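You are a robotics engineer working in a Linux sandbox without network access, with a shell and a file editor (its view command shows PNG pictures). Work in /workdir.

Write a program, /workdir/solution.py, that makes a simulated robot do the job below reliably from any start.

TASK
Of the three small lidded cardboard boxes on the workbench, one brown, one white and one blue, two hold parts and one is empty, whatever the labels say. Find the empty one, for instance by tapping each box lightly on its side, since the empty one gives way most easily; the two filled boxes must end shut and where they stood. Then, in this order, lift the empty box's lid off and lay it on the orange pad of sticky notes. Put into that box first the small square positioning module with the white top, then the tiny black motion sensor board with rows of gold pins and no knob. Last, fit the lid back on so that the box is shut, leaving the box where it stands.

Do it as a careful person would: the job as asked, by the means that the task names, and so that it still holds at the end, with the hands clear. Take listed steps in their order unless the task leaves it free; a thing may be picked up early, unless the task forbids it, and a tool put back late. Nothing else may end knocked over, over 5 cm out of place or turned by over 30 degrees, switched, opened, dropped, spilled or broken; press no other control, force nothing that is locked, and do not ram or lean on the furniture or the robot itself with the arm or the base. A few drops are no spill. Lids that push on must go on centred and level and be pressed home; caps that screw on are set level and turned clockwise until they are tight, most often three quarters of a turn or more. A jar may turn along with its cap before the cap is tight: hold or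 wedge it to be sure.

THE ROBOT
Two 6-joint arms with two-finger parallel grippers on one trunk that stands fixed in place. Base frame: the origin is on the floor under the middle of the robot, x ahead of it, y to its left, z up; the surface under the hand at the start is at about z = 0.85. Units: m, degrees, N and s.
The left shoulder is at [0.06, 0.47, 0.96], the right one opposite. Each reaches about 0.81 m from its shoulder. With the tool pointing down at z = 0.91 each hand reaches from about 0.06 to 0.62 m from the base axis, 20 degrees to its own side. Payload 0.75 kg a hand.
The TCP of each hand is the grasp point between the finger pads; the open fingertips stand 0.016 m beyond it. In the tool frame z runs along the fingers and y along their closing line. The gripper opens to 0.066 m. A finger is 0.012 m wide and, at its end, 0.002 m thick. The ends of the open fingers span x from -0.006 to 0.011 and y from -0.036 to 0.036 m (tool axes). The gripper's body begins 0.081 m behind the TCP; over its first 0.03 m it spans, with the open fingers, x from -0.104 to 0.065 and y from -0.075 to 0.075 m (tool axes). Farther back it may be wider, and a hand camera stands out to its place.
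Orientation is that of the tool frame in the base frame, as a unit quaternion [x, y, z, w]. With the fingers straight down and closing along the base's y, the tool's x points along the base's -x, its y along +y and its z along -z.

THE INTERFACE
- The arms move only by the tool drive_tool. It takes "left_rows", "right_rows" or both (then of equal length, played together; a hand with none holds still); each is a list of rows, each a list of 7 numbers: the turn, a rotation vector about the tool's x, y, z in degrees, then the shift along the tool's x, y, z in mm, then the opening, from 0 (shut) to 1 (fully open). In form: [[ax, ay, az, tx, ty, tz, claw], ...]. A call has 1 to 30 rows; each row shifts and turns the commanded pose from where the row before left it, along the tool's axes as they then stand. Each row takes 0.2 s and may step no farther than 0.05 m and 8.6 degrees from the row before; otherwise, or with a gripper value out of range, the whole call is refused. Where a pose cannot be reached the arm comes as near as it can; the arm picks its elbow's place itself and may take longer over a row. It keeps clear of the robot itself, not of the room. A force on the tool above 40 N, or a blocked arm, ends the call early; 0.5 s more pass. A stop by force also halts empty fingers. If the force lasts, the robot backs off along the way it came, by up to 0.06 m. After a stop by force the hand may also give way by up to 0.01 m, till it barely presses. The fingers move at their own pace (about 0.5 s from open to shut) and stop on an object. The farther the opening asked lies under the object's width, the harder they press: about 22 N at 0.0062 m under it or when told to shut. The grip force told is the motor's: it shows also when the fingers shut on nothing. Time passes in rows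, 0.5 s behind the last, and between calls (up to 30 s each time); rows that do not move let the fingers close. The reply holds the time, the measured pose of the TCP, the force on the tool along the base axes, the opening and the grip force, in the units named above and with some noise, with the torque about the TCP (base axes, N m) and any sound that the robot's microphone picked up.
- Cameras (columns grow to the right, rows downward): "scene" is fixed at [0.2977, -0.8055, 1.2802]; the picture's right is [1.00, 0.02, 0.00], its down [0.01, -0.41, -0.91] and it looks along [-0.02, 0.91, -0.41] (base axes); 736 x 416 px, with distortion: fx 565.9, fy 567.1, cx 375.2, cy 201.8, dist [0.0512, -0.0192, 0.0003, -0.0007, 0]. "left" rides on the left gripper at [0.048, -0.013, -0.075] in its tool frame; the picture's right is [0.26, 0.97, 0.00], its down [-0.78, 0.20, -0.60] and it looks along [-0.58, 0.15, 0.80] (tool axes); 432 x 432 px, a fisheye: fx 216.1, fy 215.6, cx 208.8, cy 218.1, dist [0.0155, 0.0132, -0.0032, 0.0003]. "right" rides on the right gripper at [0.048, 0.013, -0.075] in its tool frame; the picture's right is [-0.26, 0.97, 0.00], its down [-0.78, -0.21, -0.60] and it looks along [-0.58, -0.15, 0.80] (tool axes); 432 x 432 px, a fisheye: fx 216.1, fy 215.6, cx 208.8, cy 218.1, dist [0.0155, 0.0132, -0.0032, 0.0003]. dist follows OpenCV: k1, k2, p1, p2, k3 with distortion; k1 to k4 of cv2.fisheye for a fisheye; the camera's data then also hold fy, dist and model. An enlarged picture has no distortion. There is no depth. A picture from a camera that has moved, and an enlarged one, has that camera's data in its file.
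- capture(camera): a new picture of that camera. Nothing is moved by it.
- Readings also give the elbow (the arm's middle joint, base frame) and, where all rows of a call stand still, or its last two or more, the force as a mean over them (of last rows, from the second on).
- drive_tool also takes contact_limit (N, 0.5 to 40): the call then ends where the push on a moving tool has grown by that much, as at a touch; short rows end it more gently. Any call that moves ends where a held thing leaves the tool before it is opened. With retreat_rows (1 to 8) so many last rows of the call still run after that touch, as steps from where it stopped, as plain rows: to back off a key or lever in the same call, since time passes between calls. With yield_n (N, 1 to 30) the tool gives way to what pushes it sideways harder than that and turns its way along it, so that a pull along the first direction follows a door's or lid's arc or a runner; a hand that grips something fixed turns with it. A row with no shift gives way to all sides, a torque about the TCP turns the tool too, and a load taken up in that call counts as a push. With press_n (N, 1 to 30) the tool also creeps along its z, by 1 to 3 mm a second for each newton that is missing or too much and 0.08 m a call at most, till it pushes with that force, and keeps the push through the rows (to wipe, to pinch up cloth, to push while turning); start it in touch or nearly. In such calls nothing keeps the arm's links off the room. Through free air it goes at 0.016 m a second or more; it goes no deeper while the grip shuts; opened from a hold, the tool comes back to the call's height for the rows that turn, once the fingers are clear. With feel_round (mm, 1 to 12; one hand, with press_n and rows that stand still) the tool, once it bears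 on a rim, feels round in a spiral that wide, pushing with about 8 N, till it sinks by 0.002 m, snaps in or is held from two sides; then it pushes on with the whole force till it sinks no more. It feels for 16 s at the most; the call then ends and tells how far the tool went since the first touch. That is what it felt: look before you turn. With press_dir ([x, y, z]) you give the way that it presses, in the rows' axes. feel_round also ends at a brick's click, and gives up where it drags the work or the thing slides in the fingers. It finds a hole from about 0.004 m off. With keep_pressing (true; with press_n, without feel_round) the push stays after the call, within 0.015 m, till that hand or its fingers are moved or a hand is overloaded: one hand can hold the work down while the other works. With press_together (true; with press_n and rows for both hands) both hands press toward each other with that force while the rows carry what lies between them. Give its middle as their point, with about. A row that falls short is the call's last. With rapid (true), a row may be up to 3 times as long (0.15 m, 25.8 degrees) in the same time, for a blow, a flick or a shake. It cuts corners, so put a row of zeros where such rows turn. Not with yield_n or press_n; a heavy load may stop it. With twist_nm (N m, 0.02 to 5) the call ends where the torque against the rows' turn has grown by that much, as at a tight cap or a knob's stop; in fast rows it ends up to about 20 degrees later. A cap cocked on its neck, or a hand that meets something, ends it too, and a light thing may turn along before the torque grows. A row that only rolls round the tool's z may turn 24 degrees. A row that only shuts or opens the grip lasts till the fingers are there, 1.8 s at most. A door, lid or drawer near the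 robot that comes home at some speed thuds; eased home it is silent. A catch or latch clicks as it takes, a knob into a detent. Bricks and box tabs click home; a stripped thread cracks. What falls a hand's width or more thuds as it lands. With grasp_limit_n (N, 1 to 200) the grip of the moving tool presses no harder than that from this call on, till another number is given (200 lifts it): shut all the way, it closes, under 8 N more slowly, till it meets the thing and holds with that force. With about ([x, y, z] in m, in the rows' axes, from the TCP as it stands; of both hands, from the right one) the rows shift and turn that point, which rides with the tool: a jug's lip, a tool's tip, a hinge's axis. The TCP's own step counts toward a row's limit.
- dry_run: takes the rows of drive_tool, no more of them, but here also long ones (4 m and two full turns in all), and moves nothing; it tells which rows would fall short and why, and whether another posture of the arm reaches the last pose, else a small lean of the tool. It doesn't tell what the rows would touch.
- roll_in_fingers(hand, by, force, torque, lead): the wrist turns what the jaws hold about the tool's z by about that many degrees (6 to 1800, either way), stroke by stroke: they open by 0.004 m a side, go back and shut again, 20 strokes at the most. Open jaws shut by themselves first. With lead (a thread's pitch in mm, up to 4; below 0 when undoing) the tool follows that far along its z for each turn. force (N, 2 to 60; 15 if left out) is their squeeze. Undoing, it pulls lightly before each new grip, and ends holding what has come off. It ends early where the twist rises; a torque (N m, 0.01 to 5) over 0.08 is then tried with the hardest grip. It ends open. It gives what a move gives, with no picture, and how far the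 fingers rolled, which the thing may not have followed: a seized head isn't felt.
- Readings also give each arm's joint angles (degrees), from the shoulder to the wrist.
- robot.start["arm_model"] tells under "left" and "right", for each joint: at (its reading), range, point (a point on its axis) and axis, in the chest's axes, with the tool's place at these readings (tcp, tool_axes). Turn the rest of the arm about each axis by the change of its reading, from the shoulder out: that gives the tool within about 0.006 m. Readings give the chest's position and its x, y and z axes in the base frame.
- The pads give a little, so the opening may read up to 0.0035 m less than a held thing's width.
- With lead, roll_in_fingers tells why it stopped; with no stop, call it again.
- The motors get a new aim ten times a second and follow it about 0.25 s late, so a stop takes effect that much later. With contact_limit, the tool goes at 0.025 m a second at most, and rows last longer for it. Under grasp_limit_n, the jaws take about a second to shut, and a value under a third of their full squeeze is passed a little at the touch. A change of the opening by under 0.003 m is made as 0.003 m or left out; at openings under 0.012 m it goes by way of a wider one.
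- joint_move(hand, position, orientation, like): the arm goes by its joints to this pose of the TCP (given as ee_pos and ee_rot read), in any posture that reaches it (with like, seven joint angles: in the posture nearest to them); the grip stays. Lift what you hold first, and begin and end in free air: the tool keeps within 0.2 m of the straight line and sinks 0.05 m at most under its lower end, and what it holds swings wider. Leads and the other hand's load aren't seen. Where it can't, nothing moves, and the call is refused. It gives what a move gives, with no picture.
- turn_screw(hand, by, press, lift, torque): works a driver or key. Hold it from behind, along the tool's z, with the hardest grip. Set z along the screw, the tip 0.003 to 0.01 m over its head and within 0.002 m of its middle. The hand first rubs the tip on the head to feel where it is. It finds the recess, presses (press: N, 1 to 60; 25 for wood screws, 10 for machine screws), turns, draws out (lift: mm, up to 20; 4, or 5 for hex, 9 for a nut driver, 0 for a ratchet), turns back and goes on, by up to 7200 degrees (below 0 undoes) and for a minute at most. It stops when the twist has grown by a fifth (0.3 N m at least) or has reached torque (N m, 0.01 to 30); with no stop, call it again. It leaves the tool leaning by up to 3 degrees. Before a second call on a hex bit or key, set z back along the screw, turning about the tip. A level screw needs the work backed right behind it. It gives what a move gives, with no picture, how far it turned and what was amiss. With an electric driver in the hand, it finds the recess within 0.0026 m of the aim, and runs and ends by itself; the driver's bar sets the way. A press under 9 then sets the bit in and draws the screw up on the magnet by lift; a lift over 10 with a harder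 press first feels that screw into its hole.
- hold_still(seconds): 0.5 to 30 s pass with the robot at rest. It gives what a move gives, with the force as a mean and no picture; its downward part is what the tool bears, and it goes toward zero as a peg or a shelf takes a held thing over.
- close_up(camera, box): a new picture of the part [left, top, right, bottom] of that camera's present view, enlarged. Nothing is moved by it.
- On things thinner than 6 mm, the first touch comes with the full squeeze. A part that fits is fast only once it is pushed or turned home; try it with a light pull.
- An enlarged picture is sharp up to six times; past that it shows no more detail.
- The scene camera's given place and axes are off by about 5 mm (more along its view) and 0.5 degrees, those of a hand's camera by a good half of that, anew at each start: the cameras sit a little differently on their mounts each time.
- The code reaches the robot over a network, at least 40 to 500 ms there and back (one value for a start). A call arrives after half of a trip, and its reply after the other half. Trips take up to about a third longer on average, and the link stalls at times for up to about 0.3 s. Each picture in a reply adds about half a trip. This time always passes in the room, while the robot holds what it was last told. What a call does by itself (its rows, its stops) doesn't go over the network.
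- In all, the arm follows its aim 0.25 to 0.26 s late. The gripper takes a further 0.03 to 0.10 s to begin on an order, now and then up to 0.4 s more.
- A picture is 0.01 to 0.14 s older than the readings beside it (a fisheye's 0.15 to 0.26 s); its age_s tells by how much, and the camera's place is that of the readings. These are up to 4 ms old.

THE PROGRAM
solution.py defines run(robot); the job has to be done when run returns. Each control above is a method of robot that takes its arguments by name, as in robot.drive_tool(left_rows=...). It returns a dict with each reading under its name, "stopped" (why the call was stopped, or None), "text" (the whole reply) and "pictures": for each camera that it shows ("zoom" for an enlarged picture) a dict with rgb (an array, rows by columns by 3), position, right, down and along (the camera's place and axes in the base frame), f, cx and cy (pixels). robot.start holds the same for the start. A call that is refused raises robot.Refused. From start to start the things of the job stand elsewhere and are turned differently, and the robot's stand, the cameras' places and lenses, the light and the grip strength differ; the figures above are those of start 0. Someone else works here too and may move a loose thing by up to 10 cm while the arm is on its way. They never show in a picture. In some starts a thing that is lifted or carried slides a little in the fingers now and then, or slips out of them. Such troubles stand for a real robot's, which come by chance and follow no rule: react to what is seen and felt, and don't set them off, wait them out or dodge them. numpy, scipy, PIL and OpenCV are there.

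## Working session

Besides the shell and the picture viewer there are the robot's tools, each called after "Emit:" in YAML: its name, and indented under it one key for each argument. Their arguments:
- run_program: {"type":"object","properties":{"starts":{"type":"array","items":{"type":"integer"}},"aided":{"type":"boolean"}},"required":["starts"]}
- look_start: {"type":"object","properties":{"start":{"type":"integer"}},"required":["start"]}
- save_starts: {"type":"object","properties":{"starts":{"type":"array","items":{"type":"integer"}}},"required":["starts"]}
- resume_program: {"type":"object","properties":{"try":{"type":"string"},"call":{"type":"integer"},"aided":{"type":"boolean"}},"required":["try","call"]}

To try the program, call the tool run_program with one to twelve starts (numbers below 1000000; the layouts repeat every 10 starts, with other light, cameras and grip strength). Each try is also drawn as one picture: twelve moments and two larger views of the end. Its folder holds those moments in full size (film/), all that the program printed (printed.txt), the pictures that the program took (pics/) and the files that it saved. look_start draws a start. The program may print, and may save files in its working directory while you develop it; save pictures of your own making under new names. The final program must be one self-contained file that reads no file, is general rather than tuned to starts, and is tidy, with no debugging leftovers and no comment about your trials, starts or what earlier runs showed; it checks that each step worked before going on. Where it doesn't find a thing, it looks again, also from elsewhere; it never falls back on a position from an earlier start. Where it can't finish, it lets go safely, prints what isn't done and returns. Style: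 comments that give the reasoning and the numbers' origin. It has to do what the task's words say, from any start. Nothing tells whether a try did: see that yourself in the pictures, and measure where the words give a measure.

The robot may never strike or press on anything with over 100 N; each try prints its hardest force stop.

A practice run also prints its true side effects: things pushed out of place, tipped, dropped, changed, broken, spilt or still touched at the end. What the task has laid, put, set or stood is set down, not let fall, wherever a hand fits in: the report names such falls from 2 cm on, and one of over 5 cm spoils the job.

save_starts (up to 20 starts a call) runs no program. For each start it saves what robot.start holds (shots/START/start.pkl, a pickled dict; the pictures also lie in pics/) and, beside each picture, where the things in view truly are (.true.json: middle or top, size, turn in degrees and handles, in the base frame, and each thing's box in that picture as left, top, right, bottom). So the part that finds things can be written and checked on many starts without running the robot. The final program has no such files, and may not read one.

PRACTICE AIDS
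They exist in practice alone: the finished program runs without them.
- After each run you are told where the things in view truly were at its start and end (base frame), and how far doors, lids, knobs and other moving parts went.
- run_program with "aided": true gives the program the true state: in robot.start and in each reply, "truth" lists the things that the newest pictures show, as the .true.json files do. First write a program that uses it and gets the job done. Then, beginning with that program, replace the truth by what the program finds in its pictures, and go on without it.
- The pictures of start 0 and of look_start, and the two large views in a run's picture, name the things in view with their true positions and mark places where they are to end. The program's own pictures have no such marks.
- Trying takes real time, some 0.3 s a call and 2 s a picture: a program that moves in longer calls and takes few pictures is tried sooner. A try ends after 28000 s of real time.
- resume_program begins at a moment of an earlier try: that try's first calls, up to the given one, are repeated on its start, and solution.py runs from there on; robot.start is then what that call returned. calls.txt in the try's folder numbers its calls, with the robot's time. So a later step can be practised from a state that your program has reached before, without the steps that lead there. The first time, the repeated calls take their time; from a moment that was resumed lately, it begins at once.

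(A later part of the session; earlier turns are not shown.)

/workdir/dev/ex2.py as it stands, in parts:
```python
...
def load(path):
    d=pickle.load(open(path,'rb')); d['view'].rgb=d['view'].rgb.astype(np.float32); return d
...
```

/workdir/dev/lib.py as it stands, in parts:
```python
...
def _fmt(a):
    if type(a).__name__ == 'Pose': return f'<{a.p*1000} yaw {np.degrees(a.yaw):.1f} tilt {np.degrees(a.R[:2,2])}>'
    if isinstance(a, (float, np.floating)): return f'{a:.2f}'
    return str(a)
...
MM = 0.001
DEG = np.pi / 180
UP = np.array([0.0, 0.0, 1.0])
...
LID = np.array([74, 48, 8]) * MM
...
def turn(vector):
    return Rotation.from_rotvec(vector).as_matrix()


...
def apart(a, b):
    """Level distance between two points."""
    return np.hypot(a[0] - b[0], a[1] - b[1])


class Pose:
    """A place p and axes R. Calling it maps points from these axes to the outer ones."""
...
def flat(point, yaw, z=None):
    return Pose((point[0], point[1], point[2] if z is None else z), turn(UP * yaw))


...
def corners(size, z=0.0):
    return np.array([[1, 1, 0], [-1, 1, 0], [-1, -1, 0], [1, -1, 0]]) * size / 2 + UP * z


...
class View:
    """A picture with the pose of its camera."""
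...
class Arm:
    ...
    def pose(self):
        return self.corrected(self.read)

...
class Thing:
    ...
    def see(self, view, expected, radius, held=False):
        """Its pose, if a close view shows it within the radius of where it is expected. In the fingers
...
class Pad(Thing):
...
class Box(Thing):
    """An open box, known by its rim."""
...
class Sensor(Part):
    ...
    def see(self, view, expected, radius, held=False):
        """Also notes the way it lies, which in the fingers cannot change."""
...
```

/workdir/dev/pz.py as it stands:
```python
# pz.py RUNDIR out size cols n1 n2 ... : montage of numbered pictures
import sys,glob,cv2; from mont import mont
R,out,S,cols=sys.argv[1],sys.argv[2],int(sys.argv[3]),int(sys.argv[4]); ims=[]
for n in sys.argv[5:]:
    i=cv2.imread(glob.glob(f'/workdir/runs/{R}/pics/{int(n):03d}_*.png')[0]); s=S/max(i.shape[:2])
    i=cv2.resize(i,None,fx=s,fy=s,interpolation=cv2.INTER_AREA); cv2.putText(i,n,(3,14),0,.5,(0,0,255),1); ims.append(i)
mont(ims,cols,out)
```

View /workdir/dev/m3.png

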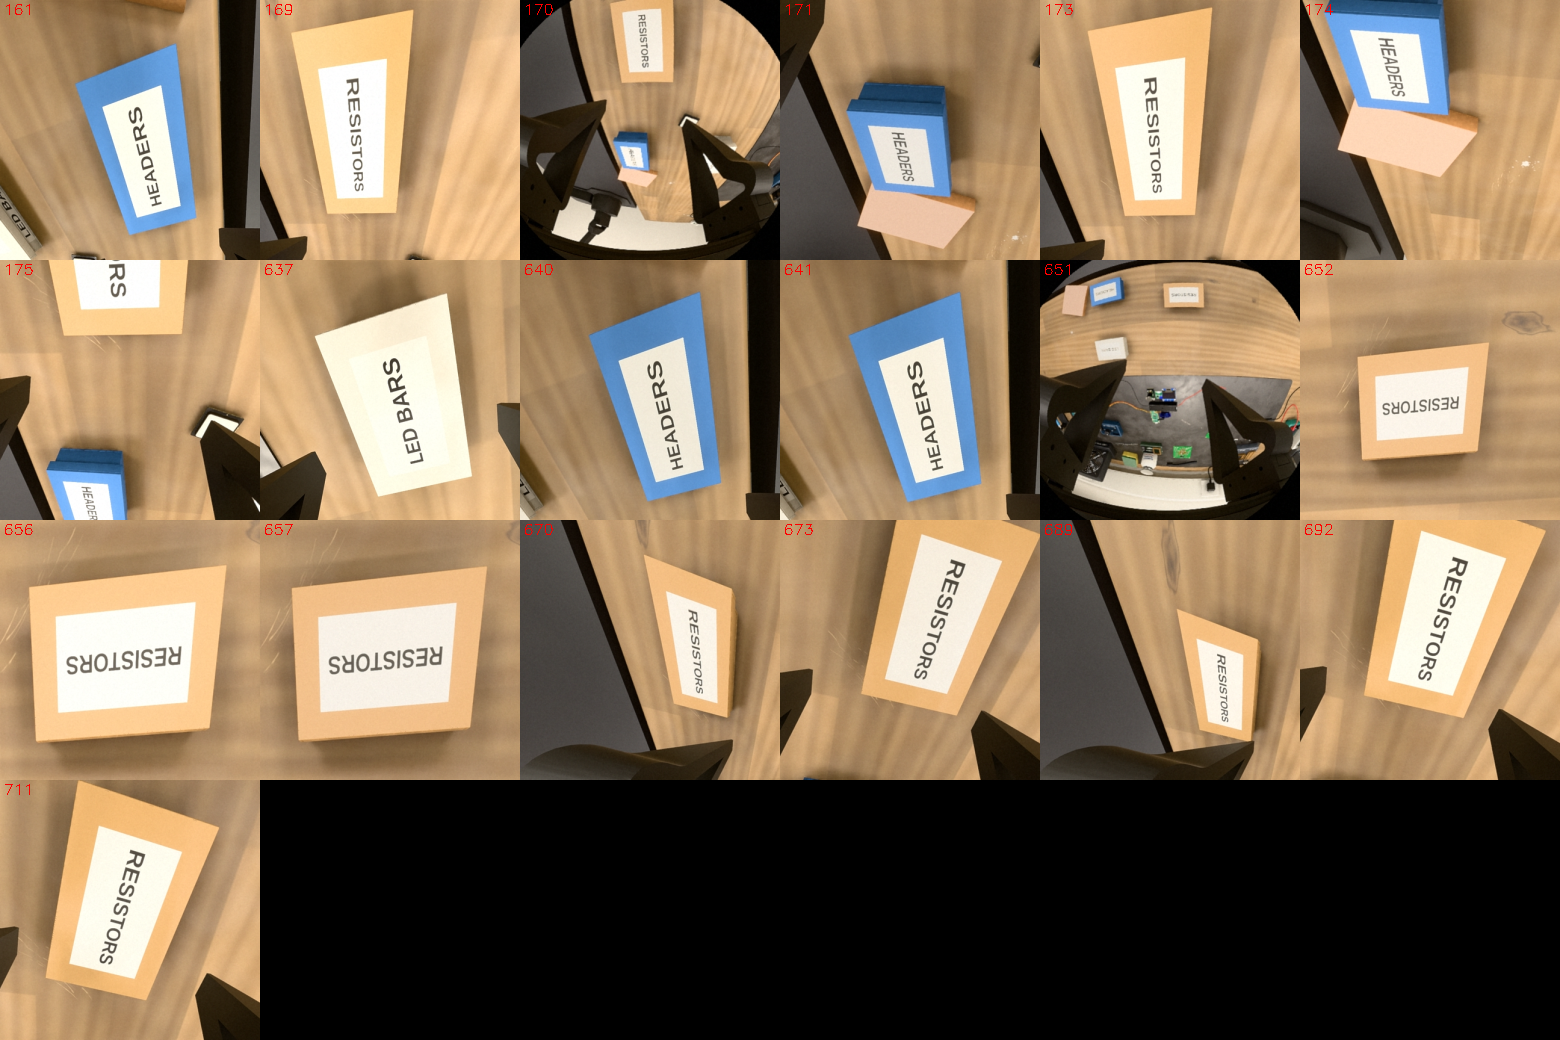

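View /workdir/dev/m4.png

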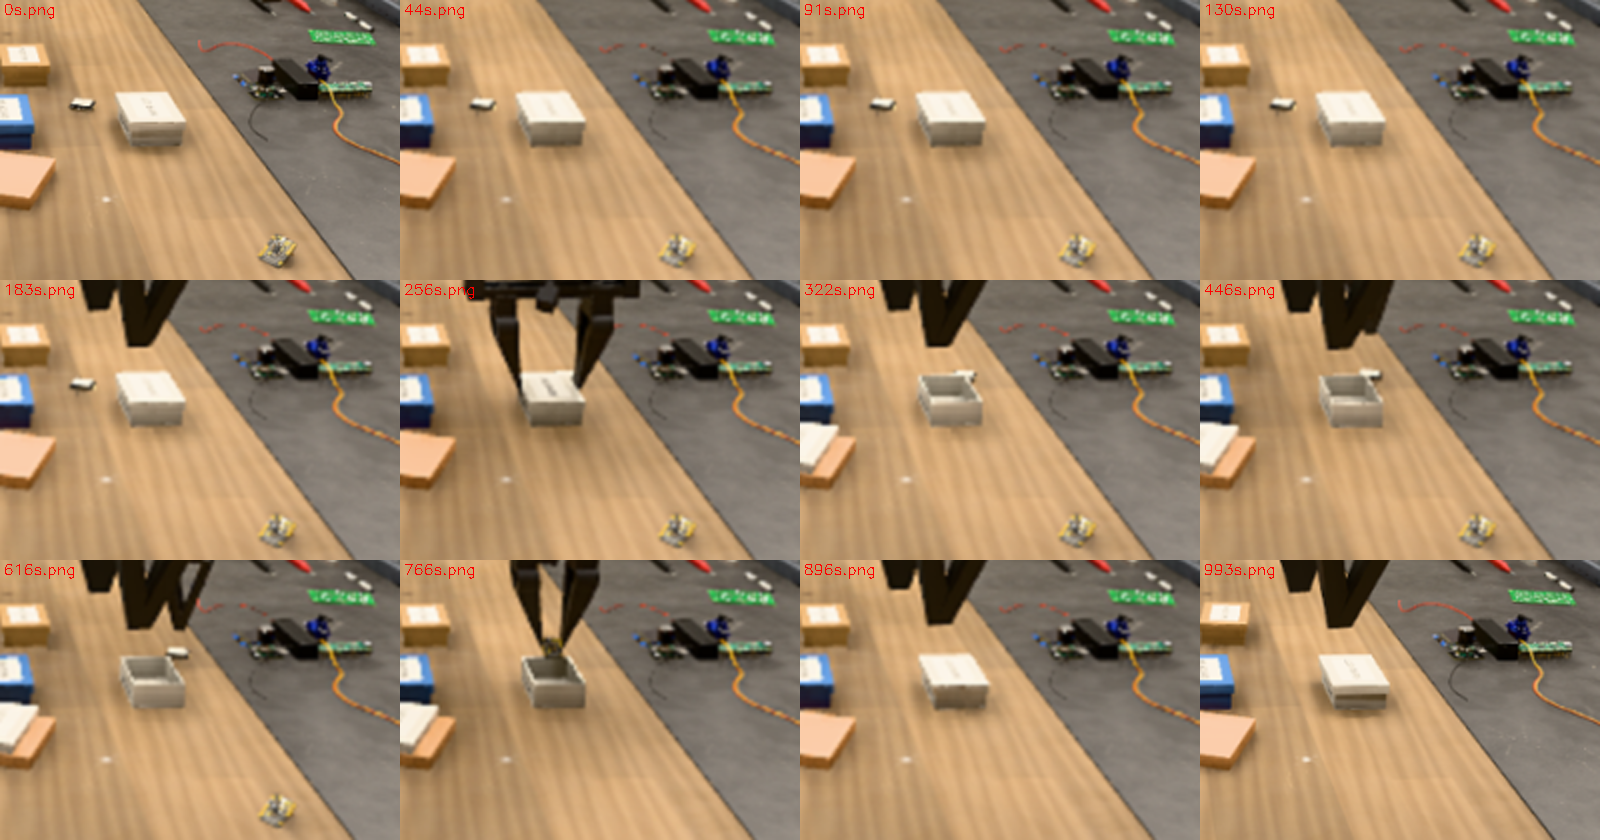

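```bash
cd /workdir/dev; cat build.sh p0_dev.py; ls ../runs/086_start295/pics | grep -v json | awk -F_ '$1<=170' | tr '\n' ' '; python3 - <<'E'
import json,numpy as np,glob
for f in sorted(glob.glob('/workdir/runs/086_start295/pics/*.json')):
    n=int(f.split('/')[-1].split('_')[0])
    if n<=175:
        j=json.load(open(f)); print(f.split('/')[-1],{k:np.round(j[k],3).tolist() for k in ('position','along')})
E
```

```text
cd /workdir/dev; cat p[0-9]_*.py > lib.py; cp lib.py ../solution.py
import os, pickle, time as _time
import numpy as np
np.set_printoptions(precision=1, suppress=True, linewidth=200)
_LOG = []
def _fmt(a):
    if type(a).__name__ == 'Pose': return f'<{a.p*1000} yaw {np.degrees(a.yaw):.1f} tilt {np.degrees(a.R[:2,2])}>'
    if isinstance(a, (float, np.floating)): return f'{a:.2f}'
    return str(a)
def log(*a):
    if 'runs' not in os.getcwd():
        if os.environ.get('LOG'): print(*map(_fmt, a))
        return
    if not _LOG: _LOG.append(open('log.txt', 'w'))
    print(*map(_fmt, a), file=_LOG[0], flush=True)
_KEPT = [0]
def keep(name, v, **k):
    if 'runs' not in os.getcwd(): return
    _KEPT[0] += 1
    d = dict(v.__dict__); d['rgb'] = v.rgb.astype(np.uint8)
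    pack = lambda x: ('Pose', x.p, x.R) if type(x).__name__ == 'Pose' else x
    os.makedirs('views', exist_ok=True)
    pickle.dump(({a: pack(b) for a, b in d.items()}, {a: pack(b) for a, b in k.items()}), open(f'views/{_KEPT[0]:03d}_{name.replace(" ", "_")}.pk', 'wb'))
    log('  view', _KEPT[0], name)
000_left.png 000_right.png 000_scene.png 008_zoom.png 009_zoom.png 013_left.png 014_zoom.png 015_zoom.png 019_zoom.png 023_zoom.png 030_zoom.png 031_zoom.png 035_right.png 036_zoom.png 040_zoom.png 043_zoom.png 052_left.png 053_zoom.png 054_zoom.png 055_zoom.png 056_zoom.png 057_zoom.png 059_zoom.png 060_zoom.png 061_zoom.png 062_zoom.png 063_zoom.png 064_zoom.png 073_right.png 074_zoom.png 075_zoom.png 076_zoom.png 077_zoom.png 079_zoom.png 080_zoom.png 081_zoom.png 082_zoom.png 083_zoom.png 092_left.png 093_zoom.png 094_zoom.png 095_zoom.png 096_zoom.png 098_zoom.png 099_zoom.png 100_zoom.png 108_right.png 109_zoom.png 110_zoom.png 112_zoom.png 113_zoom.png 121_left.png 129_right.png 130_zoom.png 131_zoom.png 132_zoom.png 141_left.png 142_zoom.png 143_zoom.png 144_zoom.png 146_zoom.png 154_right.png 155_zoom.png 156_zoom.png 158_zoom.png 161_zoom.png 169_zoom.png 170_left.png 000_left.json {'position': [0.241, 0.025, 1.132], 'along': [0.572, 0.16, -0.804]}
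000_right.json {'position': [0.332, -0.304, 1.135], 'along': [0.57, -0.155, -0.807]}
000_scene.json {'position': [0.201, -0.876, 1.182], 'along': [0.053, 0.971, -0.233]}
008_zoom.json {'position': [0.236, 0.437, 1.14], 'along': [0.558, 0.151, -0.816]}
009_zoom.json {'position': [0.236, 0.437, 1.14], 'along': [0.558, 0.151, -0.816]}
013_left.json {'position': [0.323, 0.07, 1.13], 'along': [0.593, 0.132, -0.794]}
014_zoom.json {'position': [0.323, 0.07, 1.13], 'along': [0.593, 0.132, -0.794]}
015_zoom.json {'position': [0.323, 0.07, 1.13], 'along': [0.593, 0.131, -0.794]}
019_zoom.json {'position': [0.314, -0.015, 0.989], 'along': [0.34, -0.897, -0.281]}
023_zoom.json {'position': [0.372, -0.008, 0.997], 'along': [0.343, -0.906, -0.245]}
030_zoom.json {'position': [0.232, -0.437, 1.143], 'along': [0.571, -0.157, -0.806]}
031_zoom.json {'position': [0.232, -0.437, 1.143], 'along': [0.571, -0.157, -0.806]}
035_right.json {'position': [0.323, -0.07, 1.128], 'along': [0.593, -0.133, -0.794]}
036_zoom.json {'position': [0.323, -0.07, 1.128], 'along': [0.593, -0.133, -0.794]}
040_zoom.json {'position': [0.391, -0.094, 1.039], 'along': [0.195, 0.697, -0.69]}
043_zoom.json {'position': [0.332, -0.093, 1.025], 'along': [0.174, 0.684, -0.708]}
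052_left.json {'position': [0.335, 0.096, 1.142], 'along': [0.485, -0.166, -0.858]}
053_zoom.json {'position': [0.335, 0.096, 1.142], 'along': [0.485, -0.166, -0.858]}
054_zoom.json {'position': [0.335, 0.096, 1.143], 'along': [0.485, -0.167, -0.858]}
055_zoom.json {'position': [0.335, 0.096, 1.143], 'along': [0.486, -0.167, -0.858]}
056_zoom.json {'position': [0.336, 0.096, 1.143], 'along': [0.486, -0.167, -0.858]}
057_zoom.json {'position': [0.336, 0.096, 1.143], 'along': [0.486, -0.168, -0.858]}
059_zoom.json {'position': [0.335, 0.096, 1.143], 'along': [0.486, -0.168, -0.858]}
060_zoom.json {'position': [0.335, 0.096, 1.143], 'along': [0.486, -0.168, -0.858]}
061_zoom.json {'position': [0.335, 0.096, 1.143], 'along': [0.486, -0.168, -0.858]}
062_zoom.json {'position': [0.335, 0.096, 1.143], 'along': [0.486, -0.168, -0.858]}
063_zoom.json {'position': [0.335, 0.096, 1.143], 'along': [0.486, -0.168, -0.858]}
064_zoom.json {'position': [0.335, 0.096, 1.143], 'along': [0.486, -0.168, -0.858]}
073_right.json {'position': [0.325, -0.067, 1.137], 'along': [0.547, -0.161, -0.821]}
074_zoom.json {'position': [0.325, -0.067, 1.137], 'along': [0.547, -0.161, -0.821]}
075_zoom.json {'position': [0.325, -0.067, 1.138], 'along': [0.548, -0.161, -0.821]}
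076_zoom.json {'position': [0.325, -0.067, 1.138], 'along': [0.548, -0.161, -0.821]}
077_zoom.json {'position': [0.325, -0.067, 1.138], 'along': [0.549, -0.16, -0.82]}
079_zoom.json {'position': [0.325, -0.067, 1.138], 'along': [0.549, -0.16, -0.82]}
080_zoom.json {'position': [0.325, -0.067, 1.138], 'along': [0.549, -0.16, -0.82]}
081_zoom.json {'position': [0.325, -0.067, 1.138], 'along': [0.549, -0.16, -0.82]}
082_zoom.json {'position': [0.325, -0.067, 1.138], 'along': [0.549, -0.16, -0.82]}
083_zoom.json {'position': [0.325, -0.067, 1.138], 'along': [0.549, -0.16, -0.82]}
092_left.json {'position': [0.33, 0.267, 1.138], 'along': [0.531, -0.188, -0.826]}
093_zoom.json {'position': [0.33, 0.267, 1.138], 'along': [0.531, -0.188, -0.826]}
094_zoom.json {'position': [0.33, 0.267, 1.138], 'along': [0.531, -0.189, -0.826]}
095_zoom.json {'position': [0.33, 0.267, 1.139], 'along': [0.532, -0.189, -0.825]}
096_zoom.json {'position': [0.33, 0.267, 1.139], 'along': [0.532, -0.189, -0.825]}
098_zoom.json {'position': [0.33, 0.267, 1.139], 'along': [0.532, -0.189, -0.825]}
099_zoom.json {'position': [0.33, 0.267, 1.139], 'along': [0.532, -0.189, -0.825]}
100_zoom.json {'position': [0.33, 0.267, 1.139], 'along': [0.532, -0.189, -0.825]}
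108_right.json {'position': [0.331, -0.234, 1.133], 'along': [0.5, -0.188, -0.846]}
109_zoom.json {'position': [0.331, -0.234, 1.133], 'along': [0.5, -0.188, -0.846]}
110_zoom.json {'position': [0.331, -0.234, 1.134], 'along': [0.5, -0.187, -0.845]}
112_zoom.json {'position': [0.332, -0.235, 1.134], 'along': [0.501, -0.187, -0.845]}
113_zoom.json {'position': [0.332, -0.235, 1.134], 'along': [0.501, -0.187, -0.845]}
121_left.json {'position': [0.32, 0.439, 1.132], 'along': [0.612, -0.19, -0.768]}
129_right.json {'position': [0.33, -0.407, 1.136], 'along': [0.52, -0.166, -0.838]}
130_zoom.json {'position': [0.33, -0.407, 1.136], 'along': [0.52, -0.166, -0.838]}
131_zoom.json {'position': [0.33, -0.407, 1.136], 'along': [0.52, -0.166, -0.838]}
132_zoom.json {'position': [0.33, -0.407, 1.136], 'along': [0.52, -0.166, -0.838]}
141_left.json {'position': [0.256, 0.093, 1.141], 'along': [0.463, -0.146, -0.874]}
142_zoom.json {'position': [0.256, 0.093, 1.141], 'along': [0.463, -0.146, -0.874]}
143_zoom.json {'position': [0.256, 0.093, 1.141], 'along': [0.463, -0.146, -0.874]}
144_zoom.json {'position': [0.256, 0.093, 1.141], 'along': [0.463, -0.146, -0.874]}
146_zoom.json {'position': [0.256, 0.093, 1.141], 'along': [0.463, -0.146, -0.874]}
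154_right.json {'position': [0.25, -0.062, 1.136], 'along': [0.497, -0.212, -0.841]}
155_zoom.json {'position': [0.25, -0.062, 1.136], 'along': [0.497, -0.212, -0.841]}
156_zoom.json {'position': [0.25, -0.062, 1.136], 'along': [0.498, -0.211, -0.841]}
158_zoom.json {'position': [0.25, -0.062, 1.136], 'along': [0.498, -0.211, -0.841]}
161_zoom.json {'position': [0.241, -0.061, 1.001], 'along': [0.145, 0.566, -0.811]}
169_zoom.json {'position': [0.294, 0.11, 0.987], 'along': [-0.122, -0.715, -0.689]}
170_left.json {'position': [0.295, 0.11, 0.987], 'along': [-0.122, -0.715, -0.688]}
171_zoom.json {'position': [0.295, 0.11, 0.987], 'along': [-0.122, -0.715, -0.688]}
173_zoom.json {'position': [0.295, 0.11, 0.987], 'along': [-0.121, -0.715, -0.688]}
174_zoom.json {'position': [0.295, 0.11, 0.987], 'along': [-0.121, -0.716, -0.688]}
175_zoom.json {'position': [0.295, 0.11, 0.987], 'along': [-0.121, -0.716, -0.688]}
```

```bash
cd /workdir/dev && python3 pz.py 086_start295 m3.png 390 4 13 14 15 19 23 35 36 40; grep -n "def set_roll" -A9 p3_arm.py; grep -n "def align" -A12 p5_job.py;  grep -n "def look_again" -A12 p5_job.py
```

```text
278:    def set_roll(self, top, top_before, hand_before):
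279-        """Corrects the hand's roll by a level face that was just seen from two places: with a false
280-        roll, it seems to have moved across the line between them. Returns the face's pose."""
281-        seen = self.pose.inverse() @ top
282-        lever = ((top_before.p - hand_before.p) - (top.p - self.pose.p)) * [1, 1, 0]
283-        self.roll += np.cross(lever, top_before.p - top.p)[2] / (lever @ lever)
284-        return self.set_level(self.pose @ seen, top.p[2])
171:    def align(self, mark):
172-        """Looks at a level thing from either side of it, with the hand turned alike."""
173-        arm = self.arm
174-        middle = arm.leaning(hand(mark.pose.p + 0.07 * UP, arm.sign * np.pi / 2) @ Pose([-0.025, 0, 0]), 30 * MM)
175-        self.travel(middle @ Pose([0, -0.03, 0]))
176-        self.look(mark, 30 * MM)
177-        self.look_again(mark, middle @ Pose([0, 0.03, 0]), 15 * MM)
178-        arm.ready = True
179-
180-    # -- planning
181-
182-    def clearance(self, thing, points):
183-        """How far the points stay from the other things; below 0 within them. Height counts fivefold,
146:    def look_again(self, thing, pose, slack):
147-        """Moves on with the hand turned alike, and measures anew the thing that was just measured.
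148-        If that lies level, the two sights give the hand's roll."""
149-        before = thing.pose, self.arm.pose
150-        self.arm.move(pose)
151-        self.look(thing, slack + apart(pose.p, before[1].p) / 10)      # what a roll that is 6 degrees off adds
152-        log("  again", thing.name, before[0].inverse() @ thing.pose)
153-        if thing.rest:
154-            thing.place(self.arm.set_roll(thing.pose, *before))
155-            log("roll", self.arm.side, self.arm.roll / DEG)
156-
157-    def prepare(self):
158-        """Calibrates each arm: its camera on its fingers, and its frame on a lid or the pad."""
```

View /workdir/dev/m3.png

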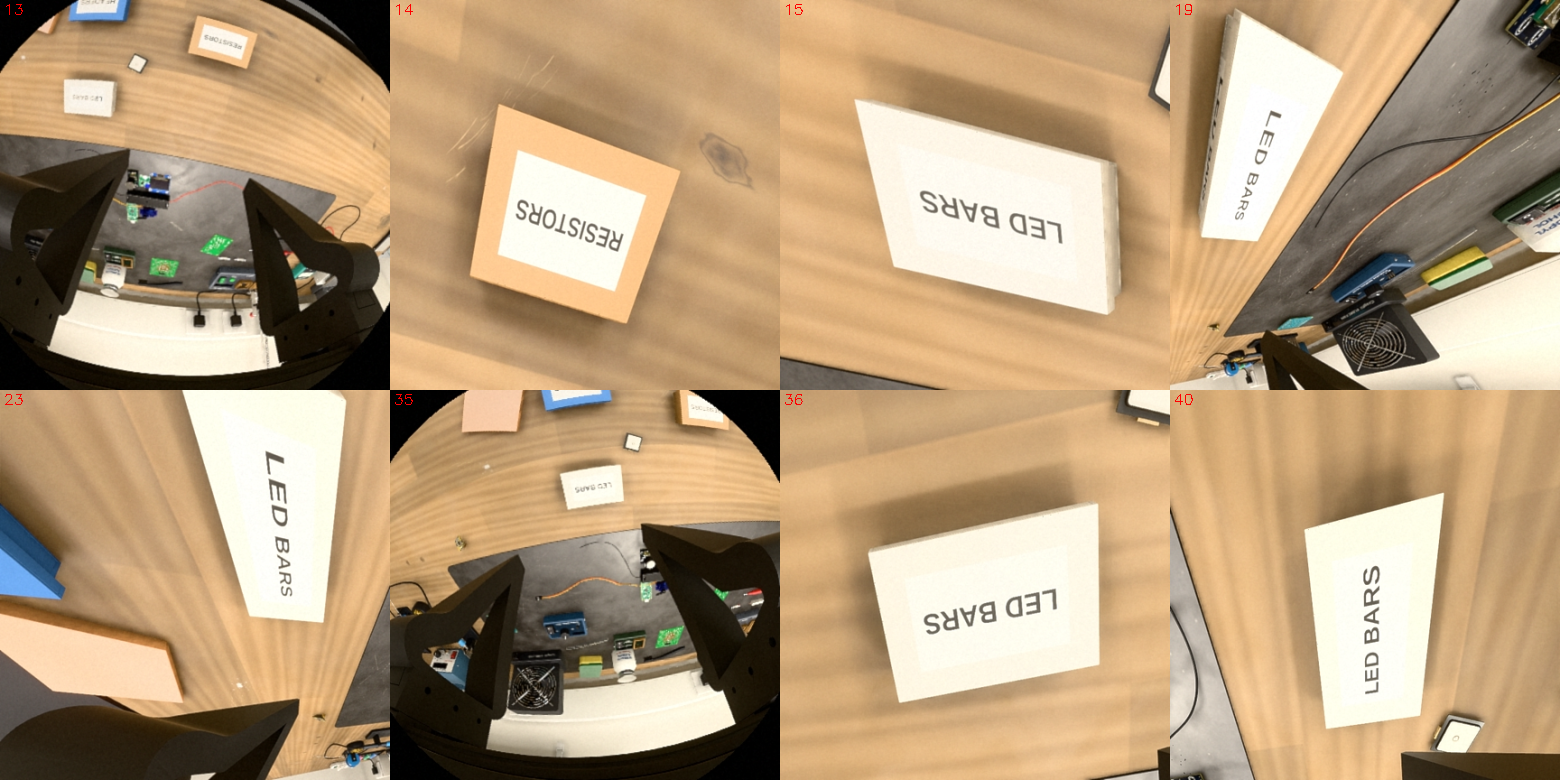

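```bash
cd /workdir/dev; ls ../runs/*/log.txt | wc -l; python3 - <<'E'
import glob,re,numpy as np
first=[];later=[];chg=[]
for f in sorted(glob.glob('/workdir/runs/*/log.txt')):
    n=int(f.split('/')[-2][:3])
    if n<40: continue
    last={}
    for l in open(f):
        m=re.match(r'roll (left|right) (-?[\d.]+)',l)
        if m:
            s,v=m[1],float(m[2])
            (later if s in last else first).append((v,f.split('/')[-2],s))
            if s in last: chg.append((v-last[s],f.split('/')[-2],s))
            last[s]=v
for name,L in (('first',first),('later',later),('change',chg)):
    a=np.abs([x[0] for x in L]); print(name,len(a),np.percentile(a,[50,90,99,100]).round(1)); print(sorted(L,key=lambda x:-abs(x[0]))[:12])
E
python3 - <<'E'
# yaw of the wide views' along before/after alignment in runs 085, 086
import glob,json,numpy as np
for r in sorted(glob.glob('/workdir/runs/08[56]_*')):
    out=[]
    for side in ('left','right'):
        fs=sorted(glob.glob(f'{r}/pics/*_{side}.json'))[1:]
        js=[json.load(open(f)) for f in fs[:3]]
        out.append(side+' '+' '.join(f"{np.degrees(np.arctan2(j['right'][0],-j['right'][1])):6.1f}" for j in js))
    print(r[-12:],' | '.join(out))
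E
```

```text
163
first 128 [2.2 5.8 6.8 7. ]
[(-7.04, '043_start21', 'right'), (-6.84, '081_start275', 'right'), (-6.68, '078_start205', 'right'), (-6.54, '073_start201', 'right'), (-6.51, '080_start275', 'right'), (-6.49, '074_start255', 'right'), (-6.4, '073_start255', 'right'), (-6.35, '077_start205', 'right'), (-6.21, '083_start201', 'right'), (-6.13, '084_start201', 'right'), (-6.05, '064_start201', 'right'), (-6.0, '082_start205', 'right')]
later 328 [2.4 5.5 6.7 7.2]
[(-7.22, '054_start31', 'right'), (-6.85, '043_start141', 'right'), (-6.74, '070_start205', 'right'), (6.74, '083_start206', 'left'), (-6.73, '083_start201', 'right'), (-6.63, '083_start201', 'right'), (-6.6, '083_start201', 'right'), (-6.57, '043_start21', 'right'), (-6.45, '077_start205', 'right'), (-6.44, '070_start205', 'right'), (-6.44, '081_start275', 'right'), (-6.43, '083_start201', 'right')]
change 328 [0.6 2.1 3.9 6.5]
[(6.53, '073_start255', 'left'), (4.35, '043_start138', 'left'), (-4.0600000000000005, '083_start206', 'left'), (3.92, '082_start207', 'left'), (-3.78, '082_start207', 'left'), (-3.69, '043_start138', 'left'), (-3.6100000000000003, '083_start206', 'left'), (3.4400000000000004, '083_start206', 'left'), (-3.3, '054_start31', 'right'), (3.2300000000000004, '082_start203', 'right'), (-3.2, '083_start208', 'left'), (3.16, '083_start206', 'left')]
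085_start282 left -165.2 -170.2 -170.2 | right  165.0  162.4  162.2
085_start283 left -165.3 -164.2 -164.0 | right  165.3  162.5  162.0
085_start284 left -165.1 -162.3  166.6 | right  165.3
085_start285 left -165.0 -162.9 -163.1 | right  165.2  158.3  158.4
085_start286 left -165.2 -161.0 -161.0 | right  165.0  161.5
085_start287 left -165.3 -167.1 -166.9 | right  165.3  165.0  165.0
085_start288 left -165.3 -165.4 -165.4 | right  165.2  165.2  165.2
085_start289 left -165.1 -163.3 -163.5 | right  165.2  167.2  167.0
085_start290 left -165.2 -165.3 -165.9 | right  165.2  165.1
085_start291 left -165.1 -164.3 -164.5 | right  165.2  156.0  155.8
086_start292 left -165.3 -169.7 -169.7 | right  165.3  162.7  163.1
086_start293 left -164.9 -164.0 -163.7 | right  165.2  160.9  160.5
086_start294 left -165.3 -162.0 | right  165.3
086_start295 left -165.1  179.8  179.2 | right  165.1  159.1  159.1
086_start296 left -165.1 -161.2 -160.9 | right  165.0  162.2
086_start297 left -165.1 -166.9 -166.9 | right  165.4  165.0  165.1
086_start298 left -165.4 -164.7 -165.0 | right  165.0  165.3  165.0
086_start299 left -165.1 -162.9 -163.0 | right  165.3  166.0  166.7
086_start300 left -165.2 -166.6 | right  165.3  165.6
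086_start301 left -165.0 -163.8 -163.9 | right  165.1  160.2  159.7
```

```bash
cd /workdir/dev && ls ../runs/086_start301/pics | grep -v json | awk -F_ '$1>40' | tr '\n' ' '
```

```text
043_zoom.png 052_left.png 053_zoom.png 054_zoom.png 055_zoom.png 056_zoom.png 058_zoom.png 059_zoom.png 060_zoom.png 061_zoom.png 062_zoom.png 063_zoom.png 064_zoom.png 074_right.png 075_zoom.png 076_zoom.png 077_zoom.png 078_zoom.png 087_left.png 088_zoom.png 089_zoom.png 090_zoom.png 099_right.png 107_left.png 115_right.png 116_zoom.png 117_zoom.png 119_zoom.png 127_left.png 128_zoom.png 132_zoom.png 135_zoom.png 147_zoom.png 151_zoom.png 190_left.png 191_zoom.png 201_zoom.png 206_zoom.png 228_zoom.png 231_zoom.png 232_zoom.png 235_zoom.png 236_zoom.png 250_zoom.png 264_zoom.png 268_zoom.png 291_right.png 292_zoom.png 298_zoom.png 301_zoom.png 313_zoom.png 316_zoom.png 317_zoom.png 331_zoom.png 345_zoom.png 348_zoom.png 360_zoom.png 363_zoom.png 364_zoom.png 377_zoom.png 391_zoom.png 394_zoom.png 406_zoom.png 409_zoom.png 410_zoom.png 424_zoom.png 433_zoom.png 436_zoom.png 448_zoom.png 451_zoom.png 452_zoom.png 475_zoom.png 485_zoom.png 488_zoom.png 499_zoom.png 503_zoom.png 504_zoom.png 525_zoom.png 535_zoom.png 538_zoom.png 549_zoom.png 552_zoom.png 553_zoom.png 557_zoom.png 558_zoom.png 595_zoom.png 613_zoom.png 617_zoom.png 629_zoom.png 632_zoom.png 633_zoom.png 636_zoom.png 637_zoom.png 665_zoom.png 668_zoom.png 669_zoom.png 672_zoom.png 673_zoom.png 
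```

View /workdir/runs/086_start301/film.png

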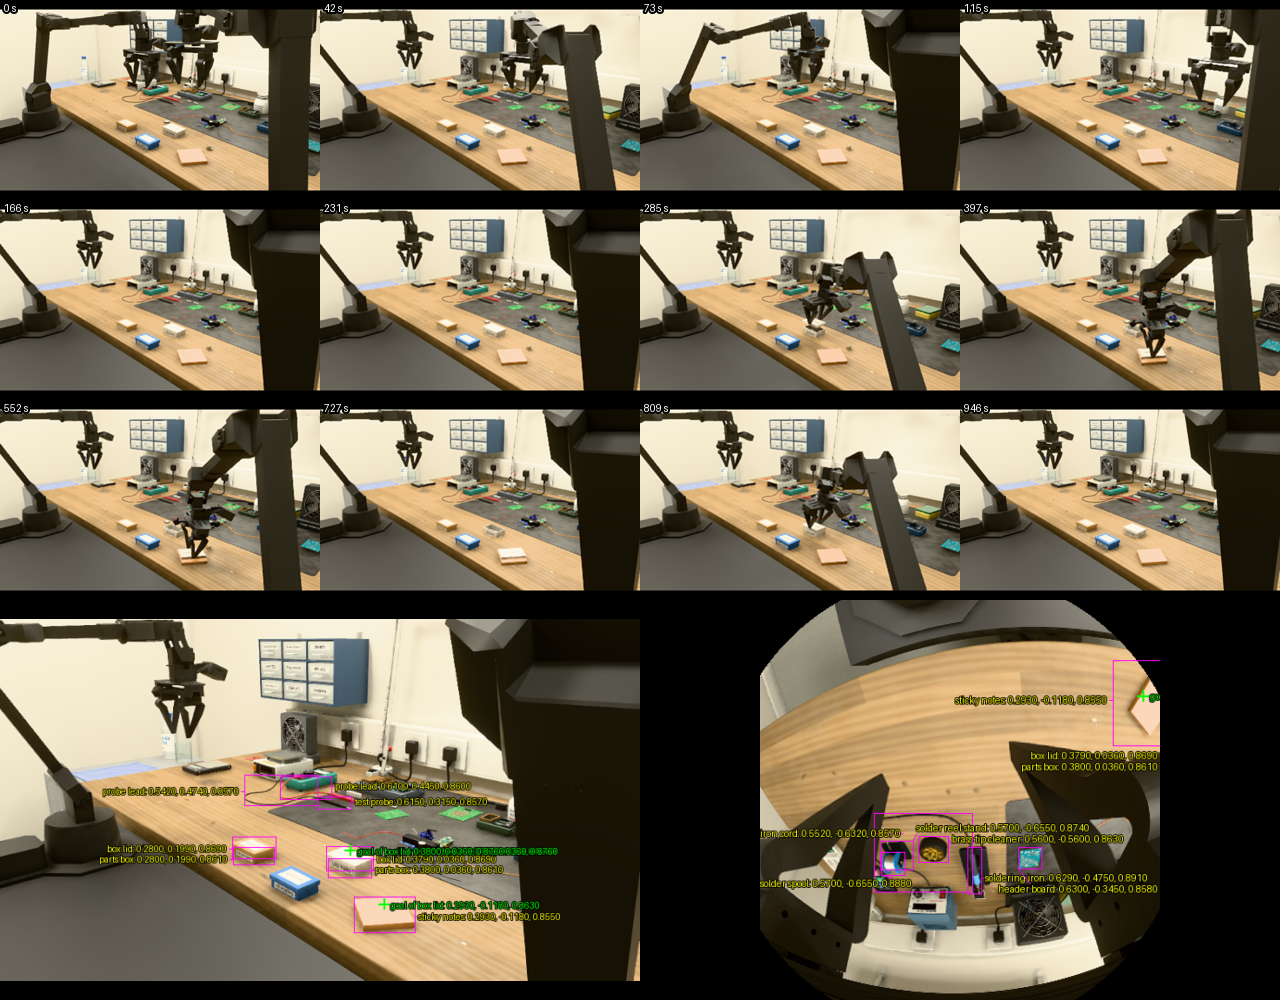

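```bash
cd /workdir/dev && python3 pz.py 086_start301 m3.png 260 6 235 236 250 264 268 292 313 316 317 331 345 348 360 363 364 377 391 394 406 409 410 424 595 613
```

```text
(no output)
```

View /workdir/dev/m3.png

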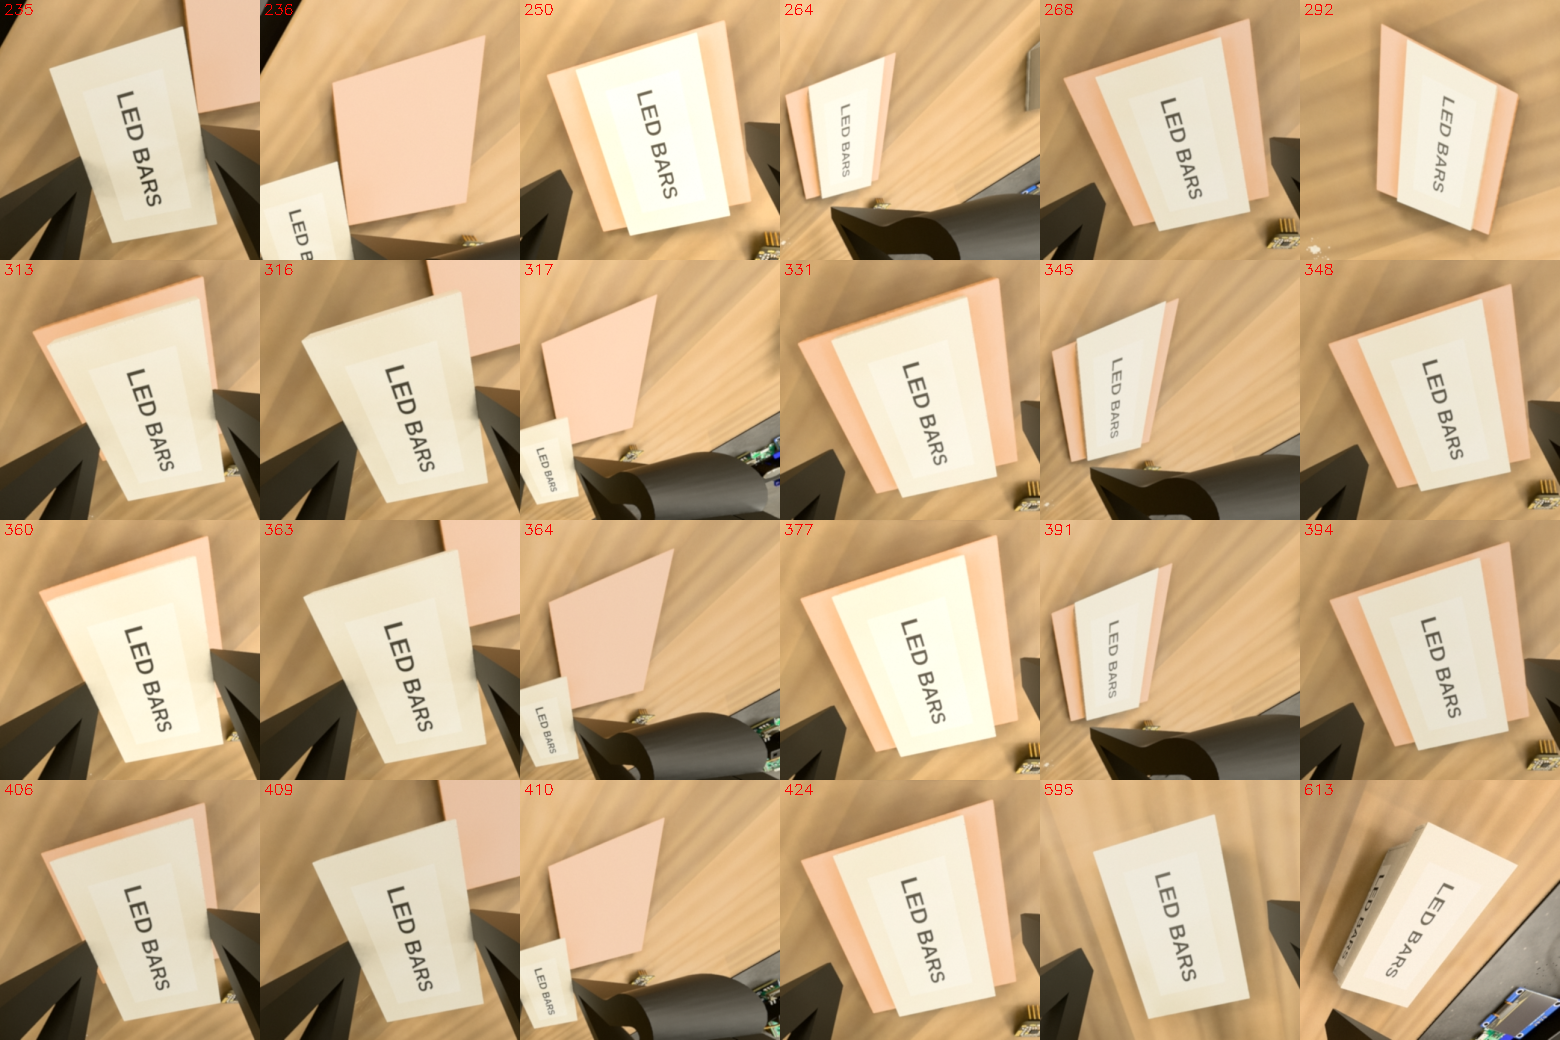

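```bash
cd /workdir/dev && sh build.sh && cp final_085.py ../solution.py && cat > t55.py <<'E'
import json,glob,cv2,numpy as np,sys
from lib import *
import lib
def view(R,n):
    f=glob.glob(f'/workdir/runs/{R}/pics/{n:03d}_*.json')[0]; j=json.load(open(f)); j['rgb']=cv2.imread(f[:-4]+'png')[...,::-1]
    return View(j,Pose(j['position'],Rotation.from_matrix(np.array([j['right'],j['down'],j['along']]).T).as_matrix()))
if __name__=='__main__':
  R='086_start301'; b=Box('white'); pad=Pad('pad',None); lid=b.lid; lid.rest=None; lid.lost=False
  for a,c in ((236,250),(317,331),(364,377),(410,424)):
    va,vc=view(R,a),view(R,c)
    p=pad.see(va,flat((.293,-.118,.86),145*DEG),.03); l=lid.see(vc,flat((.293,-.118,.868),145*DEG),.03)
    print(a,c,lib._fmt(p),lib._fmt(l))
    # level by the pad
    Rl=turn(np.cross(p.R[:,2],UP)); f=lambda v,x:Pose(v.pose.p+Rl@(x.p-v.pose.p),Rl@x.R)
    p2,l2=f(va,p),f(vc,l); print('   tilt',l2.tilt/DEG,'dz',(l2.p[2]-p2.p[2]-.008)/MM,'corner',abs(l2(corners(LID))[:,2]-p2.p[2]-.008).max()/MM,'apart',apart(l2.p,p2.p)/MM)
E
python3 t55.py; grep -n "def check_lid" -A18 p5_job.py; grep -h "check" ../runs/0[4-9]*/log.txt | head -3
```

```text
236 250 <[ 294.4 -115.1  867.3] yaw 49.5 tilt [ 2.7 -1.3]> <[ 289.6 -114.9  877.1] yaw 139.7 tilt [ 0.5 -1.5]>
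   tilt 2.236817200873857 dz 3.1221072661124016 corner 4.796452587986784 apart 5.490652060457921
317 331 <[ 290.4 -116.6  864.3] yaw 139.2 tilt [ 2.  -2.1]> <[ 283.8 -115.   872.6] yaw 139.1 tilt [-0.4  0.8]>
   tilt 3.7509410981746916 dz 2.693386856493347 corner 5.331118723741819 apart 7.580871751612158
364 377 <[ 291.6 -116.8  864.8] yaw 49.1 tilt [ 2.1 -1.9]> <[ 284.5 -115.1  873.9] yaw 139.2 tilt [-0.7  0.9]>
   tilt 3.955318993955675 dz 3.014470163489442 corner 5.695550057891692 apart 7.646816242340822
410 424 <[ 292.2 -116.4  865.7] yaw 49.2 tilt [ 2.2 -1.8]> <[ 285.4 -114.2  874. ] yaw 139.5 tilt [ 0.1 -0.4]>
   tilt 2.5057571020601412 dz 2.406908185360497 corner 4.137928404788223 apart 7.486425139757681
394:    def check_lid(self, lid, target):
395-        """Looks whether the lid that was just let go lies level on the target. One that rides on a
396-        box's rim has a corner 6.5 mm too high, and is 5 degrees off unless it rides on all of it."""
397-        self.look(lid, 12 * MM)
398-        seat = target.pose.raised(target.lid_rise)
399-        off = abs(lid.pose(corners(LID))[:, 2] - seat.p[2]).max()
400-        log("check", lid.name, seat.spun_toward(lid.pose, target.period).inverse() @ lid.pose, off / MM)
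401-        if lid.pose.tilt > 2.8 * DEG or off > 4.5 * MM or apart(lid.pose.p, seat.p) > 12 * MM:
402-            raise Trouble(f"the {lid.name} does not sit right on the {target.name}")
403-        lid.rest = SHUT_TOP if target is lid.box else target.rest + target.lid_rise
404-        self.note(lid, lid.pose)
405-        log("shift", lid.box.shift() / MM)
406-        if target is lid.box and target.shift() > ASTRAY:
407-            raise Trouble(f"the {target.name} is {target.shift() / MM:.0f} mm from where it stood")
408-
409-    def fit_lid(self, box):
410-        """The lid has half a millimetre of play, less than the arm's aim. So it goes on like a shoe
411-        box's: tipped, one corner hooked over the box's corner, drawn against it and lowered level."""
412-        arm = self.arm
check white lid <[-0.1 -0.1  1.8] yaw -0.3 tilt [0.4 0. ]> 2.05
check white lid <[0.8 1.5 0.5] yaw -0.2 tilt [-0.5 -0. ]> 0.84
check white lid <[-0.  -0.6  1.2] yaw -0.1 tilt [ 0. -0.]> 1.26
```

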